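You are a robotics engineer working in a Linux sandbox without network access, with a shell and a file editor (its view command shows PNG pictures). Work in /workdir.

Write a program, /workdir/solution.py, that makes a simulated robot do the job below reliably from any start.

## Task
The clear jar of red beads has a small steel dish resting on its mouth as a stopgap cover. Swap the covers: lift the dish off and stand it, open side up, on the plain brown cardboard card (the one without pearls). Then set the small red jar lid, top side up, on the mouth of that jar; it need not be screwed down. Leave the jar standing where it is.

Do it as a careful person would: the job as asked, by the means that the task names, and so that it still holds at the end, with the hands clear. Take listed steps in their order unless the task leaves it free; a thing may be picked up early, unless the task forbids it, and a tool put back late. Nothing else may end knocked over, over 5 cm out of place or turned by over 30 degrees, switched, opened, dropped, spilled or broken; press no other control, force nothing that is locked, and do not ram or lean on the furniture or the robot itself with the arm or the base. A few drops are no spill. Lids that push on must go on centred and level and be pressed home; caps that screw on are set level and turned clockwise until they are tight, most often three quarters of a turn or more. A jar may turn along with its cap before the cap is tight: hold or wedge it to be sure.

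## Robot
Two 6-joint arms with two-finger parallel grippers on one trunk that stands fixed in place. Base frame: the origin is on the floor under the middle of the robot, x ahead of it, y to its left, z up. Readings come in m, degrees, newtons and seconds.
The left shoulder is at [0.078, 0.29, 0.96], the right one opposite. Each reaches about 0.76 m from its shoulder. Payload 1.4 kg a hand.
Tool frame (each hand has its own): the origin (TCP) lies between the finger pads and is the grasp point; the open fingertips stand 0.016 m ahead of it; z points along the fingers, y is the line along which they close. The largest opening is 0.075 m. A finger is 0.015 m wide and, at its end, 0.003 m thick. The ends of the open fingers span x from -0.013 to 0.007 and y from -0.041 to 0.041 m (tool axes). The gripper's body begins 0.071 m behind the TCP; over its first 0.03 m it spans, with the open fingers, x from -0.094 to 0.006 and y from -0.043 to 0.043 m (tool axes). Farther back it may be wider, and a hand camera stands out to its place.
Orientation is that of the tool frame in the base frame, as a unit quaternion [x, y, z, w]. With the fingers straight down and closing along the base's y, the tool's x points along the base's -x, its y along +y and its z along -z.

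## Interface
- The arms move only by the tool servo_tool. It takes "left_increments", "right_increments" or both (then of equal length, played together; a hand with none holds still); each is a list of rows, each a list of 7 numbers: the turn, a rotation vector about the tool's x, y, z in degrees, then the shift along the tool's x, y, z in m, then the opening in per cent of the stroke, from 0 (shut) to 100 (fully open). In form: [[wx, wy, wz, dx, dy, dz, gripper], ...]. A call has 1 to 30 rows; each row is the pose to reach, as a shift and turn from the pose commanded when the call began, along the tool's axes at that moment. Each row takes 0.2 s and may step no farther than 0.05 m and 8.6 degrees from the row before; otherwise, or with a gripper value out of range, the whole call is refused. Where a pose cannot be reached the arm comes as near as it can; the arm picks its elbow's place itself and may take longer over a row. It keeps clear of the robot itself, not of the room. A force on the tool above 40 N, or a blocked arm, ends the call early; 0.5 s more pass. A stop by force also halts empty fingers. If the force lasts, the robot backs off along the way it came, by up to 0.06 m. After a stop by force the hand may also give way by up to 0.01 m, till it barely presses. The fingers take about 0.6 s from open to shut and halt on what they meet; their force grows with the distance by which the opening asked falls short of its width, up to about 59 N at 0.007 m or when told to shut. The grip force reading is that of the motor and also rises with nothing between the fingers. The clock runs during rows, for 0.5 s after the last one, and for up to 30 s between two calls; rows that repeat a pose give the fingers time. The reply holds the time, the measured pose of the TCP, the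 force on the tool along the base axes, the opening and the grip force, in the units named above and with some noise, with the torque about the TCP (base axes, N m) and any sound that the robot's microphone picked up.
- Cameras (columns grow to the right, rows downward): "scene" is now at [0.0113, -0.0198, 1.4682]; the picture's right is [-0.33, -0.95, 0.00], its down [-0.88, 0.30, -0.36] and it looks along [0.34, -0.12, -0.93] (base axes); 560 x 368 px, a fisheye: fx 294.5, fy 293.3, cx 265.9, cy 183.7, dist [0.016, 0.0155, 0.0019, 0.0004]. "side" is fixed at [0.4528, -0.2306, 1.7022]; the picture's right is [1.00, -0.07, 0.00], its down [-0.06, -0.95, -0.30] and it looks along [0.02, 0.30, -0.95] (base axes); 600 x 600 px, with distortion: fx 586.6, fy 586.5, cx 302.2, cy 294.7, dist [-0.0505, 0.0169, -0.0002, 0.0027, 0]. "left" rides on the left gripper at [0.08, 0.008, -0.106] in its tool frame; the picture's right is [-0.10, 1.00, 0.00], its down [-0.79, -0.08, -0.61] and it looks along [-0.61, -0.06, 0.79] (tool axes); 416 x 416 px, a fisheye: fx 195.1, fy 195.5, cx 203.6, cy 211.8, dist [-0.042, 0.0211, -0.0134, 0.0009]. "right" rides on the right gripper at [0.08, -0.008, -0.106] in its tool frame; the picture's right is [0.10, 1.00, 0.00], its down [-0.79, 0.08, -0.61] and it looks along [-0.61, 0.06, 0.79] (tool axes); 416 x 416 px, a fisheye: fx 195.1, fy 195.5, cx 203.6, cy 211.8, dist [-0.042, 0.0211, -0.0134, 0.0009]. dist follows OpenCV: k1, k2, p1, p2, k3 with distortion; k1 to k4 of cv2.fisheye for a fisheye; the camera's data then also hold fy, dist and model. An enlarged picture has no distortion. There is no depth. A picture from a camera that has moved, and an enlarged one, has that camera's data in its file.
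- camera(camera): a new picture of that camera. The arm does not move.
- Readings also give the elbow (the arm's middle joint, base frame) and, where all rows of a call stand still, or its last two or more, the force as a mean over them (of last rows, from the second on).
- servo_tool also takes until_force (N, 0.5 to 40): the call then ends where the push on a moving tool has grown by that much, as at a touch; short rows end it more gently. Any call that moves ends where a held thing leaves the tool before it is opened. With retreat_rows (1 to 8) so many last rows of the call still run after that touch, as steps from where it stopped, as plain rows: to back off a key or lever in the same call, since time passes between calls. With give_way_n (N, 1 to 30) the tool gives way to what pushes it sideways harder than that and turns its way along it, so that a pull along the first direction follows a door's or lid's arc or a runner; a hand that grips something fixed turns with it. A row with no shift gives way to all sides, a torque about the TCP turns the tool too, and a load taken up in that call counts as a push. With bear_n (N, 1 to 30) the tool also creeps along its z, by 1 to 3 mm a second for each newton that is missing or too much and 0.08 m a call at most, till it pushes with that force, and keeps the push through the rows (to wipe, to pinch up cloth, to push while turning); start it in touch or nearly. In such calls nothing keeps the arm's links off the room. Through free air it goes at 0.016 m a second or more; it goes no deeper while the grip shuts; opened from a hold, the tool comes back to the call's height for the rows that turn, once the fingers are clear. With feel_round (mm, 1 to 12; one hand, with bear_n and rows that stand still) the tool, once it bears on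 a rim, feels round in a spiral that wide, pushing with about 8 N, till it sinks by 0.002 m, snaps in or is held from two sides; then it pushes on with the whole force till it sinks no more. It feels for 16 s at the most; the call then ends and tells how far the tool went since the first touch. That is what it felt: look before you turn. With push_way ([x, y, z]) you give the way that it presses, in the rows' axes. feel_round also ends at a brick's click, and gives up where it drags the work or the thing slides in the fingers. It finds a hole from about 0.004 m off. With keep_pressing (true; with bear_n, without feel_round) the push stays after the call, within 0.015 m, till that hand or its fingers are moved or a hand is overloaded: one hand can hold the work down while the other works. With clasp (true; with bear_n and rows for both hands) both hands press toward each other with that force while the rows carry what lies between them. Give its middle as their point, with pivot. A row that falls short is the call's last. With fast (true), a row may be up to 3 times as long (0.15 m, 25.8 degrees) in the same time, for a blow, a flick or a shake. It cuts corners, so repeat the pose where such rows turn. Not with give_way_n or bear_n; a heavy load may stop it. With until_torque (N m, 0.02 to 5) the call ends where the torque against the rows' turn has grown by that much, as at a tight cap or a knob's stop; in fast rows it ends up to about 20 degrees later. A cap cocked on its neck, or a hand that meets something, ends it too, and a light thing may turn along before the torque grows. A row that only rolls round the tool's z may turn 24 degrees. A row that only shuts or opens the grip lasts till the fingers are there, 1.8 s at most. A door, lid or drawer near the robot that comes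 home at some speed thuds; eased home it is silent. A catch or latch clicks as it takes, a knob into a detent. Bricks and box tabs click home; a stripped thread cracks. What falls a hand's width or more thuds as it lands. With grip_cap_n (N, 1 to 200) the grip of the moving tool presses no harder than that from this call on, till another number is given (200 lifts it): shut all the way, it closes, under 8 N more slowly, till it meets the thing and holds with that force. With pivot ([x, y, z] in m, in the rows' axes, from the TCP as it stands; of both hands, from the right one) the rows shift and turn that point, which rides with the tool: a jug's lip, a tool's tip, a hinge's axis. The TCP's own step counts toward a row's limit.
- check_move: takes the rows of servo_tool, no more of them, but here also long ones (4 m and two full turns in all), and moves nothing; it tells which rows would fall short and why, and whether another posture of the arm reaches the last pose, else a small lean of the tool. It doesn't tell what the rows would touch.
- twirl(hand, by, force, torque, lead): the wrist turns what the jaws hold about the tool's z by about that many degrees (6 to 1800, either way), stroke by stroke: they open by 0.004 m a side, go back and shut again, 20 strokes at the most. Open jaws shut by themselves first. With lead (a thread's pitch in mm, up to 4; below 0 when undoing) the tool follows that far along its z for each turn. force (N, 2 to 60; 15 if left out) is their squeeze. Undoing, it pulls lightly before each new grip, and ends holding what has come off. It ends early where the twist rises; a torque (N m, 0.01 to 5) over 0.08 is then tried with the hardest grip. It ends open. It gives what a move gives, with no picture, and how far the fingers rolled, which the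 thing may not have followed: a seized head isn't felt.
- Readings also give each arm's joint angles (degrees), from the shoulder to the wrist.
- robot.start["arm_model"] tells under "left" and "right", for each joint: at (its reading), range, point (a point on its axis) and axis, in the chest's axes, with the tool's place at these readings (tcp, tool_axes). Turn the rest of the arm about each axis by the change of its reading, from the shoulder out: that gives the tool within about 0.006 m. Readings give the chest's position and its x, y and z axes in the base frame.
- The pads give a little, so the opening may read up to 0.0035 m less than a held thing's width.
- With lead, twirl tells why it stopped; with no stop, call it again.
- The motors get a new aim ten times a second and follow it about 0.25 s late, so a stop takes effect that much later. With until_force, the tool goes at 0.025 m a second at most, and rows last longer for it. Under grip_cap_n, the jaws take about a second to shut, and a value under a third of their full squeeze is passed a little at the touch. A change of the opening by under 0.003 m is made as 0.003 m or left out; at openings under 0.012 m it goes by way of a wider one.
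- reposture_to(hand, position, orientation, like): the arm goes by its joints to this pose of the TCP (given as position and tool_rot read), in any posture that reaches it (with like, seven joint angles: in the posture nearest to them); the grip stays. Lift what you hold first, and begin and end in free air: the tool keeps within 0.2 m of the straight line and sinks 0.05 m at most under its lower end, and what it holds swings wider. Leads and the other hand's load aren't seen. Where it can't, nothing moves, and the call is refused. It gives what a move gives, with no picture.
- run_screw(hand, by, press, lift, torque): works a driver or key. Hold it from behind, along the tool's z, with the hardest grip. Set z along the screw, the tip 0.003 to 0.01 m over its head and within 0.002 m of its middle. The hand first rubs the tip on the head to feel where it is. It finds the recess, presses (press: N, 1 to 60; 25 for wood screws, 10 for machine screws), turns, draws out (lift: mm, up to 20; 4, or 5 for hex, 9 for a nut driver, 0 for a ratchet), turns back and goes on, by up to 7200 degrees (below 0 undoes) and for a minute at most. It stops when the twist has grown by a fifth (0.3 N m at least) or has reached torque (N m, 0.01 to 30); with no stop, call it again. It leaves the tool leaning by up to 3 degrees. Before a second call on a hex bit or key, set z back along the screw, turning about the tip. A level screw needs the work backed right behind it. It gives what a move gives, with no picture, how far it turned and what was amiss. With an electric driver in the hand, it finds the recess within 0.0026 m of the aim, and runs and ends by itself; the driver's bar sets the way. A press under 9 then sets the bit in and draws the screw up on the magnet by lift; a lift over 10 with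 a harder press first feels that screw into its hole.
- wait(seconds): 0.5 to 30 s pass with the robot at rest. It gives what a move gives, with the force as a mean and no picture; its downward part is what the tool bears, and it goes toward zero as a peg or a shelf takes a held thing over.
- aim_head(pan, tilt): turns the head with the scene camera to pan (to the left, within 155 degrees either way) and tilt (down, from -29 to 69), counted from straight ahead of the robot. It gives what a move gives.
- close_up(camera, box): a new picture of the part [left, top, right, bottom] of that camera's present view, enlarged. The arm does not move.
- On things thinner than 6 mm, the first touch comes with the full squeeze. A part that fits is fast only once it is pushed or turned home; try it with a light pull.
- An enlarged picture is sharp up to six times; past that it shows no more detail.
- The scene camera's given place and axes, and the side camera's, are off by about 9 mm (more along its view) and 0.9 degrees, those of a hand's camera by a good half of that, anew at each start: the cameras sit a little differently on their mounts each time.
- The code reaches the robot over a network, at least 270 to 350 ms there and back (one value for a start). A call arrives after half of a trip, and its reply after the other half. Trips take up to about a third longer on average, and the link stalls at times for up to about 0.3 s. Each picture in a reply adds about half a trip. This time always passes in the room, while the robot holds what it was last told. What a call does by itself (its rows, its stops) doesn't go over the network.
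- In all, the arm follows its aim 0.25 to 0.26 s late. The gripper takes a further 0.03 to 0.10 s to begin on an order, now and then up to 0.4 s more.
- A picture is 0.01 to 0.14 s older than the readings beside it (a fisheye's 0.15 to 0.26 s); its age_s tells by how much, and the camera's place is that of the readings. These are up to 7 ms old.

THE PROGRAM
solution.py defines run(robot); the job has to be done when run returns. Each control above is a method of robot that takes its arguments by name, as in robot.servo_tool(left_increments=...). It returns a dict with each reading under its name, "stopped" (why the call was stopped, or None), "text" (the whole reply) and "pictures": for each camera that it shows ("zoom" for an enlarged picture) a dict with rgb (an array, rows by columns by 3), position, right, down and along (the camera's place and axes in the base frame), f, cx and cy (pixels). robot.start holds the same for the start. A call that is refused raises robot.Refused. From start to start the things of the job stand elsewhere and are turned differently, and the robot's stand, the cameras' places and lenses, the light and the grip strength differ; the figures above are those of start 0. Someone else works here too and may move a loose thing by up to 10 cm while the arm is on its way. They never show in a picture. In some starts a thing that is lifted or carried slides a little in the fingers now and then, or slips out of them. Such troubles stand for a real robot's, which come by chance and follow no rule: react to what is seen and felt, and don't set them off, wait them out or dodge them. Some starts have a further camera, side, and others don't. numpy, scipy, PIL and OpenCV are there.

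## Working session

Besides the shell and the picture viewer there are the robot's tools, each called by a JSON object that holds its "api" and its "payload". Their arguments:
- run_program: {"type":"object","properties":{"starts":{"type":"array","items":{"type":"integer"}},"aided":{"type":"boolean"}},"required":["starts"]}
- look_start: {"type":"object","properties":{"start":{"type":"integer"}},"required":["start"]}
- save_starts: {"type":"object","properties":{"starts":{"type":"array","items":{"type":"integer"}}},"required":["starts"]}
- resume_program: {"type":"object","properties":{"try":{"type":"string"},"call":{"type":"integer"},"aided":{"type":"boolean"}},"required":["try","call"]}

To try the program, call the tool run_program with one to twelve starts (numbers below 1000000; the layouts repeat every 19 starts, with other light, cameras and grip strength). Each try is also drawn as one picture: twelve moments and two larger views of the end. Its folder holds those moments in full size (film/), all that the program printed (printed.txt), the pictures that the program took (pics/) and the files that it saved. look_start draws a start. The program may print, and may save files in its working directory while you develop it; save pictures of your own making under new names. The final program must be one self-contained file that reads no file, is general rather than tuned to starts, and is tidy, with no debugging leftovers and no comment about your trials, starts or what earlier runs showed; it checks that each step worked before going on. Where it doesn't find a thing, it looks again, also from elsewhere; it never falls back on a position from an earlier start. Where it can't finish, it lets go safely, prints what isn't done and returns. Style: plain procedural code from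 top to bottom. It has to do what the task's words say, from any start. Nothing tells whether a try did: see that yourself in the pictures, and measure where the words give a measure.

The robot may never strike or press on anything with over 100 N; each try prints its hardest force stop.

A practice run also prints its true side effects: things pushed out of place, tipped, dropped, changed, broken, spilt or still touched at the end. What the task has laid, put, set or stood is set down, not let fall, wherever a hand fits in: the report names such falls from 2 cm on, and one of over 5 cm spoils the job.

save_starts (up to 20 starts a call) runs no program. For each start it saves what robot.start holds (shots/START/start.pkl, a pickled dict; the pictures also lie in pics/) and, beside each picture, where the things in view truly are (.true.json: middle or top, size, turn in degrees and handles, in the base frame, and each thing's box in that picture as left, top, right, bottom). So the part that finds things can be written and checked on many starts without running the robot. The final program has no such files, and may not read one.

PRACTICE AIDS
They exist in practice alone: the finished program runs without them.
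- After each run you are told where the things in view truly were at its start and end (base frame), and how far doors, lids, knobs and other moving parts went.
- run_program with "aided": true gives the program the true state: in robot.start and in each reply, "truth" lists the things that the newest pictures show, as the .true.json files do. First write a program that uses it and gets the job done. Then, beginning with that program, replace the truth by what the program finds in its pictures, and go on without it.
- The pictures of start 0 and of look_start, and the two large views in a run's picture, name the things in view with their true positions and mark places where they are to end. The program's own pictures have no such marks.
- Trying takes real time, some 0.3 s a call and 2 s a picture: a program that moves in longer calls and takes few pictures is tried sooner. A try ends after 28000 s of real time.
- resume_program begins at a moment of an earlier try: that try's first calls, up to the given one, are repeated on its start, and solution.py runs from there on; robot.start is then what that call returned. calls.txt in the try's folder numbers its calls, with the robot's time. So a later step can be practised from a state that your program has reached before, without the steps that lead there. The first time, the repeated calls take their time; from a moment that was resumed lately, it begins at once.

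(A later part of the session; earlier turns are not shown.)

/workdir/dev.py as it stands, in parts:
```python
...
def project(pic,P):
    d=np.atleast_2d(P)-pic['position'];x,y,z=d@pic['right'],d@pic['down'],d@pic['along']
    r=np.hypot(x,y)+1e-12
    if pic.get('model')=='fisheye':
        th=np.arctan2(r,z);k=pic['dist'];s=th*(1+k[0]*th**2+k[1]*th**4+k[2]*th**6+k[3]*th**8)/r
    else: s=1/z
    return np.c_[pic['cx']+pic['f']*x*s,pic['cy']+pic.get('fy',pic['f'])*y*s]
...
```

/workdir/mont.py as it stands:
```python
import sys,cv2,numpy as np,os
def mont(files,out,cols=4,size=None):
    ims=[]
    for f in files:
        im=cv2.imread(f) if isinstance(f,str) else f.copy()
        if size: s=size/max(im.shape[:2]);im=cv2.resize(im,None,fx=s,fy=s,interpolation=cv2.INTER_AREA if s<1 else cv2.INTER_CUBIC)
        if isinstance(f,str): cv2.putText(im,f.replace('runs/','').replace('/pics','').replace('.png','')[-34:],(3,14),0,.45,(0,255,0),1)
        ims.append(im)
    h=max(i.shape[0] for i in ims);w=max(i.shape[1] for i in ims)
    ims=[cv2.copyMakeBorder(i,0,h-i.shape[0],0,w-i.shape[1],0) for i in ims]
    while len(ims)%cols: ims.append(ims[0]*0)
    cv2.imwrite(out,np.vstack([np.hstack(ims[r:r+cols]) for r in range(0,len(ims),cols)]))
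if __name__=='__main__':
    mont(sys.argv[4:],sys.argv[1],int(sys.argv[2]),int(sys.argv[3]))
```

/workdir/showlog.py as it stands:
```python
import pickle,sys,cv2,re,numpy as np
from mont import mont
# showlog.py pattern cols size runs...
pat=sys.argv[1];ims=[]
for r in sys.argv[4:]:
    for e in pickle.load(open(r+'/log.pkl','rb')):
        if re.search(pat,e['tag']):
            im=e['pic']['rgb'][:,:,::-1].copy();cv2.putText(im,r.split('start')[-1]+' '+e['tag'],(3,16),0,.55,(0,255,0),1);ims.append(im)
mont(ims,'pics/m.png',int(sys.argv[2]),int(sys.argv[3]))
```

```bash
cd /workdir; for r in $(ls -d runs/*|tail -4); do echo $r; grep -v "^err" $r/notes.txt | sed "s/  */ /g; s/'size': [^]]*], //; s/np.float64//g; s/'name': //; s/'foot_top_z'.*//" | cut -c1-150; done
```

```text
runs/008_start13
((17.38267194924191), 'left', 45, 1, (5.636036736928318), (-18.285351827319506))
grip 0.0062 54.4 [3.3, -1.1, 3.3] [ 0.0066 -0.0065 0.0107]
{'steel dish', 'centre': [0.646, 0.038, 0.898], 'yaw': -109.0, 'tilt': 12, 
{'steel dish', 'centre': [0.519, 0.156, 0.825], 'yaw': -132.0, 'tilt': 11, 
{'steel dish', 'centre': [0.52, 0.151, 0.785], 'yaw': -132.0, 'tilt': 11, 
{'steel dish', 'centre': [0.52, 0.149, 0.779], 'yaw': -129.0, 'tilt': 0, 
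((-91.3), 'right', 34, (15.622566654618945), (29.12825953852278))
grip 0.0444 53.8 [-2.6, -1.4, 5.0] [0.0005 0.0059 0.0015]
{'jar lid', 'centre': [0.593, -0.148, 0.887], 'yaw': -89.0, 'tilt': 3, 
0 [81.6841 74.6841] gap 12.5 3 [0.654 0.031 0.804] [11.6, 4.3, 1.0] 0.0444 lead [ 31.2922 101.1224 1.4323] [ 0.6188 -0.0723 0.8852]
1 [74.6826 68.2826] gap 12.5 2 [0.654 0.031 0.804] [2.3, 0.6, -1.9] 0.0444 lead [ 50.9922 163.8224 -1.3677] [ 0.6236 -0.0615 0.884 ]
2 [75.0694 66.9223] gap 5.5 3 [0.654 0.031 0.804] [0.1, 0.0, -1.6] 0.0444 lead [ 74.5922 230.4224 0.3323] [ 0.6224 -0.0609 0.8783]
3 [74.9694 64.6884] gap 3.5 3 [0.654 0.031 0.804] [0.4, 0.0, -1.2] 0.0444 lead [ 99.0922 294.5224 -0.4677] [ 0.621 -0.0585 0.8751]
4 [74.8694 62.4546] gap -0.5 3 [0.654 0.031 0.804] [1.0, -0.7, -3.1] 0.0444 lead [123.1922 357.6224 -0.3677] [ 0.6207 -0.0565 0.871 ]
5 [73.0223 61.1943] gap -0.5 3 [0.654 0.031 0.804] [1.6, -0.7, -1.9] 0.0444 lead [147.6922 419.4224 -4.8677] [ 0.6207 -0.0546 0.8715]
6 [72.0488 59.4473] gap -0.5 3 [0.654 0.031 0.804] [-0.4, -1.0, -2.0] 0.0444 lead [170.6922 479.0224 -8.7677] [ 0.6215 -0.0519 0.8714]
7 [70.5885 56.8267] gap -1.5 3 [0.654 0.031 0.804] [0.2, -0.6, -1.2] 0.0444 lead [194.9922 538.2224 -11.8677] [ 0.621 -0.0502 0.8705]
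8 [70.1017 55.9531] gap -1.5 3 [0.654 0.031 0.804] [0.3, -0.4, -1.0] 0.0444 lead [219.1922 594.8224 -15.8677] [ 0.6206 -0.048 0.8705]
9 [69.1282 54.2061] gap -0.5 2 [0.654 0.031 0.804] [0.5, -0.4, -0.2] 0.0444 lead [242.3922 651.3224 -20.4677] [ 0.6212 -0.0464 0.8711]
10 [68.6414 53.3325] gap -0.5 2 [0.654 0.031 0.804] [0.4, -0.2, 0.5] 0.0444 lead [266.5922 706.1224 -20.4677] [ 0.6208 -0.0445 0.8711]
11 [67.6679 51.5855] gap 0.5 2 [0.654 0.031 0.804] [-0.1, 0.0, -0.4] 0.0444 lead [290.4922 761.2224 -20.8677] [ 0.6207 -0.0436 0.8715]
12 [67.6679 51.5855] gap 0.5 2 [0.654 0.031 0.804] [0.6, -0.2, -1.2] 0.0444 lead [314.2922 815.7224 -20.8677] [ 0.6207 -0.0435 0.8715]
13 [66.6943 49.8384] gap 0.5 2 [0.654 0.031 0.804] [0.9, -0.8, -0.8] 0.0444 lead [338.3922 867.7224 -21.3677] [ 0.6204 -0.0409 0.872 ]
14 [65.234 47.2178] gap 0.5 2 [0.654 0.031 0.804] [0.4, -0.9, -1.3] 0.0444 lead [361.7922 918.1224 -21.7677] [ 0.6208 -0.0381 0.8724]
15 [63.8737 46.831 ] gap 0.5 1 [0.654 0.031 0.804] [-0.2, 0.1, -1.3] 0.0444 lead [385.3922 968.2224 -21.5677] [ 0.621 -0.0371 0.8722]
runs/008_start2
((27.1), 'left', 25, 1, (-43.64528474896937), (-28.172634826796635))
grip 0.0022 52.1 [-0.8, 0.4, 3.0] [-0.0002 -0.0012 0.0012]
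{'steel dish', 'centre': [0.362, 0.019, 0.9], 'yaw': -15.0, 'tilt': 4, 
{'steel dish', 'centre': [0.329, 0.159, 0.826], 'yaw': 0.0, 'tilt': 3, 
{'steel dish', 'centre': [0.329, 0.158, 0.781], 'yaw': 1.0, 'tilt': 3, 
{'steel dish', 'centre': [0.328, 0.155, 0.779], 'yaw': 5.0, 'tilt': 0, 
((37.7), 'right', 34, (16.534837857345156), (45.746482574689196))
grip 0.045 51.9 [0.4, -0.5, 3.4] [0.0007 0.0016 0.0004]
{'jar lid', 'centre': [0.57, -0.15, 0.888], 'yaw': -45.0, 'tilt': 3, 
0 [0.0737 5.6564] gap 24.5 1 [0.363 0.011 0.804] [0.2, -0.3, 2.1] 0.045 lead [-0.4218 -1.5042 -6.8677] [0.3603 0.0093 0.8935]
1 [1.4325 1.3957] gap 19.5 1 [0.363 0.011 0.804] [1.1, -0.2, 2.1] 0.045 lead [ 0.0782 -0.5042 -5.4677] [0.357 0.0111 0.8881]
2 [1.4325 1.3957] gap 14.5 1 [0.363 0.011 0.804] [0.0, 0.4, 1.9] 0.045 lead [ 0.5782 -0.0042 -5.4677] [0.3565 0.012 0.8841]
3 [-0.6978 0.7163] gap 10.5 1 [0.363 0.011 0.804] [0.5, -0.2, 0.7] 0.045 lead [-0.5218 0.1958 -4.4677] [0.3576 0.0132 0.8791]
4 [-1.4141 0.0184] gap 7.5 1 [0.363 0.011 0.804] [0.8, -0.2, 3.2] 0.045 lead [-1.5218 -1.1042 -5.5677] [0.3579 0.0145 0.8762]
5 [-0.6978 0.7163] gap 3.5 1 [0.363 0.011 0.804] [0.2, -0.1, 2.2] 0.045 lead [-1.8218 -0.9042 -5.6677] [0.3575 0.0136 0.8723]
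6 [0. 0.] gap -2.5 1 [0.363 0.011 0.804] [1.2, 0.5, 1.6] 0.045 lead [-1.2218 -0.5042 -4.1677] [0.3562 0.0132 0.8668]
7 [0. 0.] gap -5.5 1 [0.364 0.012 0.804] [1.2, -0.9, 2.6] 0.045 lead [-2.2218 -1.5042 -5.4677] [0.3572 0.0142 0.8641]
8 [-0.7163 -0.6978] gap -6.5 1 [0.363 0.011 0.804] [1.1, -0.6, 4.0] 0.045 lead [-1.9218 -1.7042 -7.7677] [0.3569 0.0144 0.8624]
9 [-0.7163 -0.6978] gap -6.5 1 [0.363 0.011 0.804] [0.4, 0.3, 6.5] 0.045 lead [ -2.1218 -1.7042 -11.5677] [0.3571 0.0144 0.8622]
10 [-0.7163 -0.6978] gap -6.5 1 [0.363 0.011 0.804] [0.5, 0.5, 8.9] 0.045 lead [ -1.9218 -1.9042 -15.3677] [0.3569 0.0146 0.862 ]
11 [-0.7163 -0.6978] gap -6.5 1 [0.363 0.011 0.804] [-1.1, -1.8, 11.2] 0.045 lead [ -1.6218 -1.9042 -18.8677] [0.3566 0.0146 0.8615]
{'jar lid', 'centre': [0.363, 0.011, 0.848], 'yaw': -15.0, 'tilt': 0, 
runs/008_start7
((24.1), 'right', 25, 1, (35.64100582430528), (66.1360325209104))
grip 0.0025 52.0 [0.3, 0.5, 2.8] [0.0022 0.0009 0.0007]
{'steel dish', 'centre': [0.469, -0.052, 0.797], 'yaw': 3.0, 'tilt': 70, 
{'steel dish', 'centre': [0.469, -0.053, 0.797], 'yaw': 0.0, 'tilt': 70, 
{'steel dish', 'centre': [0.469, -0.053, 0.797], 'yaw': 0.0, 'tilt': 70, 
{'steel dish', 'centre': [0.446, -0.048, 0.777], 'yaw': -3.0, 'tilt': 0, 
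((37.7), 'right', 34, (12.69793644899743), (23.093735609374843))
grip 0.0 40.1 [-1.0, 0.4, 2.8] [ 0.0866 -0.1985 -0.0077]
{'jar lid', 'centre': [0.526, -0.195, 0.766], 'yaw': -45.0, 'tilt': 0, 
0 [32.4063 86.1965] gap -88.5 0 [ 0.522 -0.103 0.804] [-7.5, -2.1, -1.8] 0.0 lead [-165.6151 -1.3547 -92.7677] [ 0.6835 -0.1034 0.9794]
runs/008_start9
((26.1), 'left', 25, 1, (-17.841626069957815), (-29.004940043749098))
grip 0.0037 51.0 [0.5, 0.6, 2.9] [ 0.0005 -0.0026 0.0018]
{'steel dish', 'centre': [0.484, 0.079, 0.895], 'yaw': -154.0, 'tilt': 4, 
{'steel dish', 'centre': [0.356, 0.142, 0.822], 'yaw': -166.0, 'tilt': 5, 
{'steel dish', 'centre': [0.355, 0.138, 0.785], 'yaw': -166.0, 'tilt': 5, 
{'steel dish', 'centre': [0.355, 0.139, 0.779], 'yaw': -166.0, 'tilt': 0, 
((37.7), 'right', 36, (24.653003848191133), (41.29025439565173))
grip 0.0445 50.9 [-2.2, -0.8, 1.2] [ 0.0006 -0.0003 -0.0005]
{'jar lid', 'centre': [0.594, -0.055, 0.888], 'yaw': -45.0, 'tilt': 2, 
0 [-2.6395 -3.0055] gap 23.5 1 [0.487 0.075 0.804] [1.7, 1.8, 1.2] 0.0445 lead [-0.9332 0.2971 -4.3279] [0.4844 0.0716 0.8908]
1 [ 0.183 -2.8225] gap 14.5 1 [0.487 0.075 0.804] [3.0, 2.3, 0.6] 0.0445 lead [0.6668 0.4971 0.2721] [0.4828 0.0686 0.8822]
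2 [ 0.183 -2.8225] gap 12.5 1 [0.487 0.075 0.804] [1.8, 2.3, 1.2] 0.0445 lead [ 1.0668 -0.1029 -2.0279] [0.4838 0.0678 0.8805]
3 [-0.5684 -2.1626] gap 10.5 1 [0.487 0.075 0.804] [2.1, 1.4, 0.6] 0.0445 lead [ 1.5668 -1.0029 -3.7279] [0.4847 0.0673 0.8782]
4 [-0.6599 -0.7514] gap 8.5 1 [0.487 0.075 0.804] [2.0, 2.9, 1.8] 0.0445 lead [ 1.1668 -2.0029 -5.4279] [0.4858 0.0669 0.8759]
5 [0. 0.] gap 4.5 1 [0.487 0.075 0.804] [0.7, 1.1, 1.8] 0.0445 lead [ 1.3668 -1.3029 -5.5279] [0.4856 0.0655 0.872 ]
6 [-0.7514 0.6599] gap 3.5 0 [0.487 0.075 0.804] [-0.7, 1.0, 2.4] 0.0445 lead [ 0.3668 -1.8029 -8.3279] [0.4866 0.066 0.8708]
7 [-0.7514 0.6599] gap 0.5 0 [0.487 0.075 0.804] [-0.6, 0.2, 1.9] 0.0445 lead [-0.5332 -1.9029 -8.5279] [0.4868 0.0661 0.867 ]
8 [-3.5739 0.4769] gap 0.5 1 [0.487 0.075 0.804] [3.5, 2.9, 3.3] 0.0445 lead [ -3.2332 -3.8029 -12.4279] [0.4888 0.068 0.8669]
9 [-4.9851 0.3854] gap 0.5 1 [0.487 0.075 0.804] [2.2, 1.5, 3.3] 0.0445 lead [ -5.8332 -5.5029 -16.2279] [0.4893 0.0683 0.8667]
10 [-4.9851 0.3854] gap 0.5 2 [0.487 0.075 0.804] [3.1, 3.2, 4.7] 0.0445 lead [ -8.6332 -7.7029 -20.2279] [0.4893 0.0684 0.8667]
11 [-4.9851 0.3854] gap 1.5 3 [0.487 0.075 0.804] [4.2, 4.1, 4.7] 0.0445 lead [-11.1332 -9.9029 -20.3279] [0.489 0.0685 0.8668]
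12 [-5.0766 1.7966] gap 1.5 3 [0.486 0.075 0.804] [6.4, 5.5, 4.0] 0.0445 lead [-12.9332 -11.3029 -20.5279] [0.488 0.0678 0.867 ]
13 [-2.914 1.2282] gap 1.5 3 [0.485 0.074 0.805] [3.6, 3.7, 2.5] 0.0445 lead [-13.2332 -10.7029 -20.3279] [0.4848 0.0658 0.8668]
14 [-2.1626 0.5684] gap 1.5 3 [0.485 0.073 0.805] [6.7, 5.0, 2.5] 0.0445 lead [-14.0332 -11.7029 -20.1279] [0.4835 0.0661 0.8666]
15 [-2.914 1.2282] gap 1.5 3 [0.484 0.073 0.805] [6.7, 4.5, 3.6] 0.0445 lead [-15.0332 -11.8029 -20.3279] [0.4831 0.0655 0.8668]
```

```bash
cd /workdir; python3 showlog.py '(dish_at|dish_up|card_near:z|jar:z)' 4 400 runs/008_start7; grep ^err runs/008_start7/notes.txt | head -12 | tr '\n' ' '; sed -n 14,26p runs/008_start7/calls.txt | tr '\n' ';'
```

```text
err [-2.6 -0.5 -0.5] err [-0.1 -0.7 -0.3] err [-3.3758 -3.2219 -1.1351] err [-4.1905 -1.8383  1.4649] err [0.6095 0.4617 1.2649] err [ 0.8095  0.8617 -0.3351] err [ -0.2905  -1.3383 -11.8351] err [ 2.8129 -0.5332 -6.4351] err [ 0.7129 -0.8332 -2.1351] err [ 151.9 -184.8  -27.3] err [ 151.8 -184.8  -17.3] err [ 616.9 -765.1 -116.6] 14 16.4 s servo_tool;15 17.6 s servo_tool;16 17.8 s close_up;17 19.4 s servo_tool;18 20.6 s servo_tool;19 21.5 s servo_tool;20 21.8 s close_up;21 23.7 s servo_tool;22 25.9 s servo_tool;23 26.2 s close_up;24 30.9 s servo_tool;25 31.1 s camera;26 31.6 s close_up;
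```

View /workdir/pics/m.png

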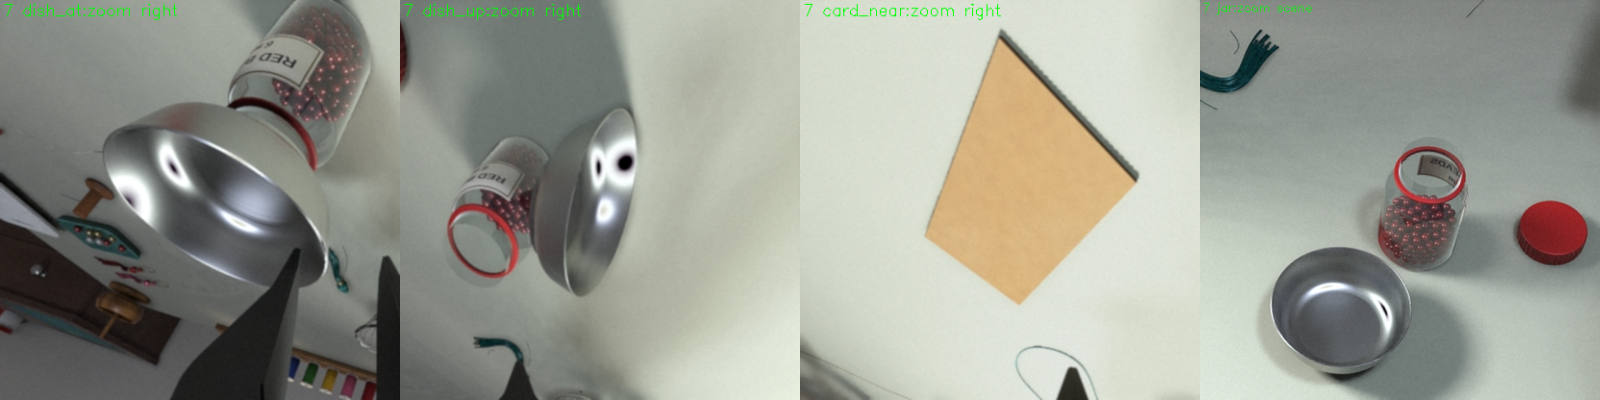

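```bash
cd /workdir; cat > data.py <<'E'
import pickle,glob,re,numpy as np
from scipy.spatial.transform import Rotation as Rot
def load(pat,runs='runs/*'):
    out=[]
    for r in sorted(glob.glob(runs)):
        try: L=pickle.load(open(r+'/log.pkl','rb'))
        except FileNotFoundError: continue
        for e in L:
            if re.search(pat,e['tag']): e['run']=r[5:];e['hand']=e['tag'].replace(':',' ').split()[-1];out.append(e)
    return out
def pose(e):
    h=e['hand'];return np.array(e['r'][h+'_position']),Rot.from_quat(e['r'][h+'_tool_rot']).as_matrix()
E
python3 - <<'E'
from data import *
from dev import project
from mont import mont
import cv2
ims=[]
for e in load('tips')[:8]:
    p,R=pose(e);pic=e['pic']
    # resample onto the plane x=0.004 of the tool
    y,z=np.meshgrid(np.arange(-.07,.07,.0002),np.arange(.035,-.03,-.0002))
    P=p+np.stack([y*0+.004,y,z],-1).reshape(-1,3)@R.T
    uv=project(pic,P).reshape(*y.shape,2).astype(np.float32)
    im=cv2.remap(pic['rgb'][:,:,::-1],uv[...,0],uv[...,1],cv2.INTER_CUBIC)
    im=(255*(im/255.)**.6).astype(np.uint8)
    for s in(-1,1): cv2.drawMarker(im,(int((s*.039+.07)/.0002),int((.035-.016)/.0002)),(0,0,255),0,10)
    cv2.putText(im,e['run']+e['hand'],(3,14),0,.5,(0,255,0));ims.append(im)
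mont(ims,'pics/m.png',2)
E
```

```text
(no output)
```

View /workdir/pics/m.png

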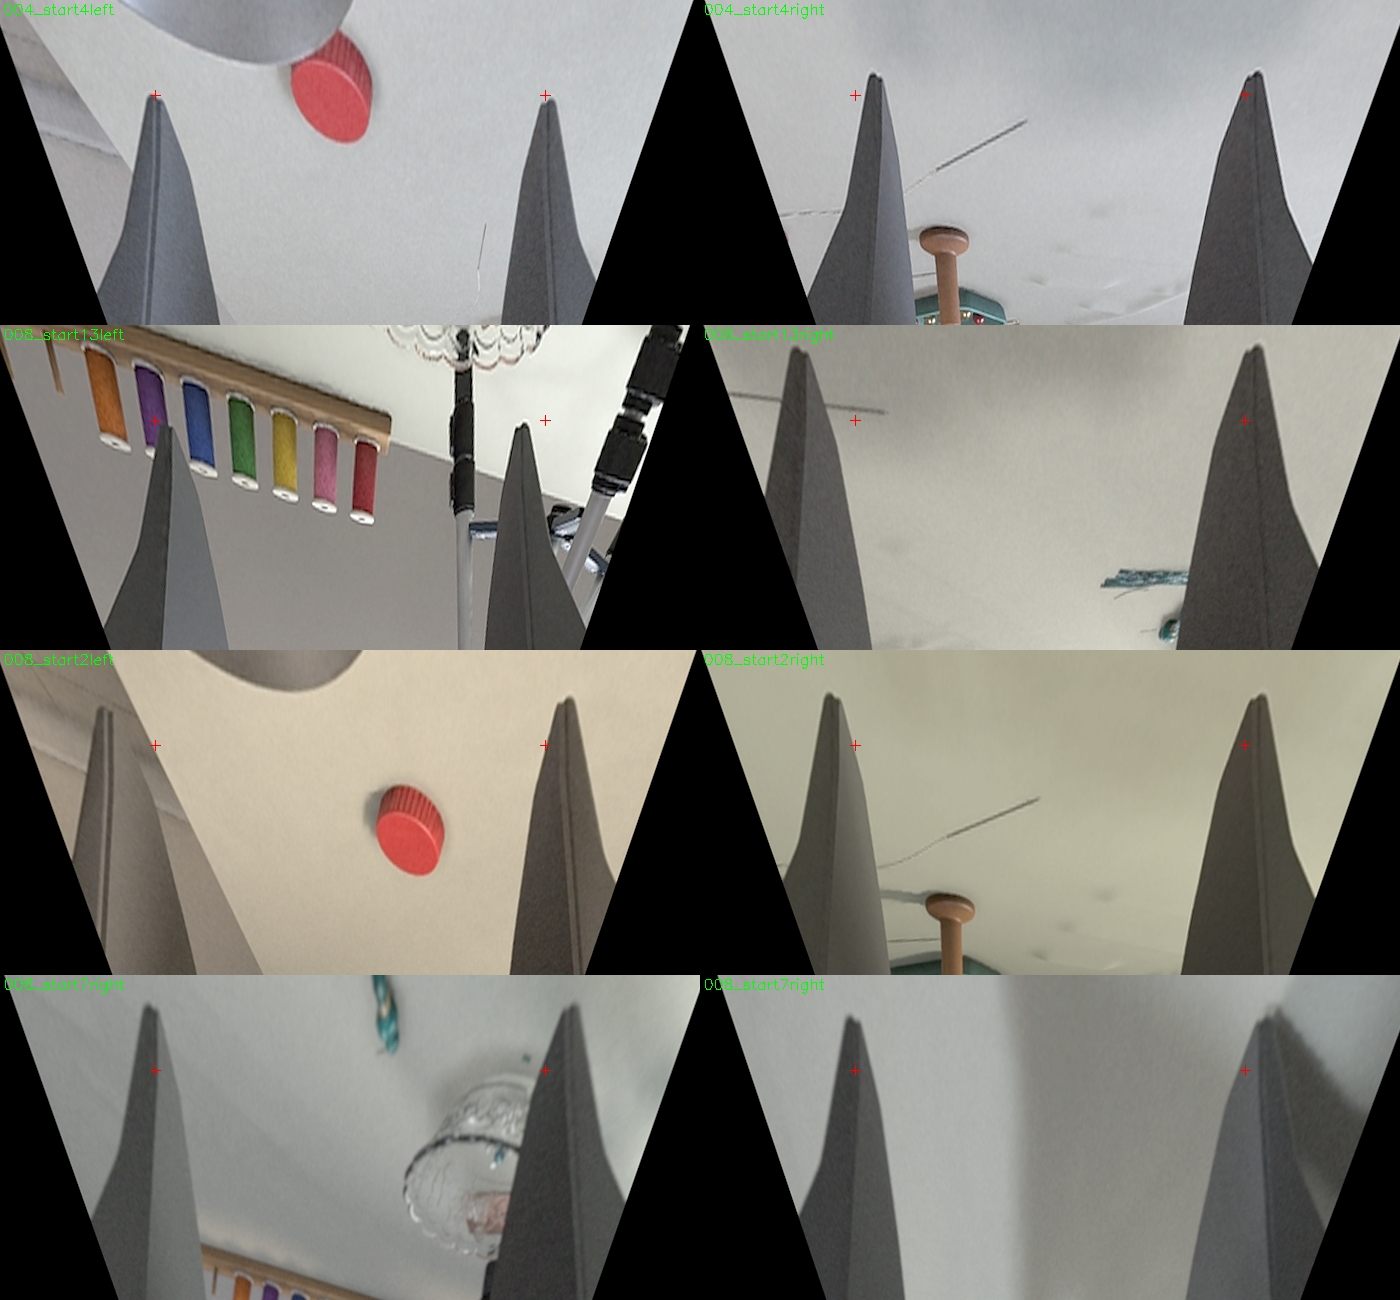

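```bash
cd /workdir; python3 showlog.py '(survey2?:z)' 4 470 runs/008_start2 runs/008_start9 runs/008_start13 runs/008_start7; cp pics/m.png pics/m1.png;  python3 showlog.py '(dish_near:z|card_far:z|lid_near:z|jar_3:z)' 4 380 runs/008_start2 runs/008_start9 runs/008_start13
```

```text
(no output)
```

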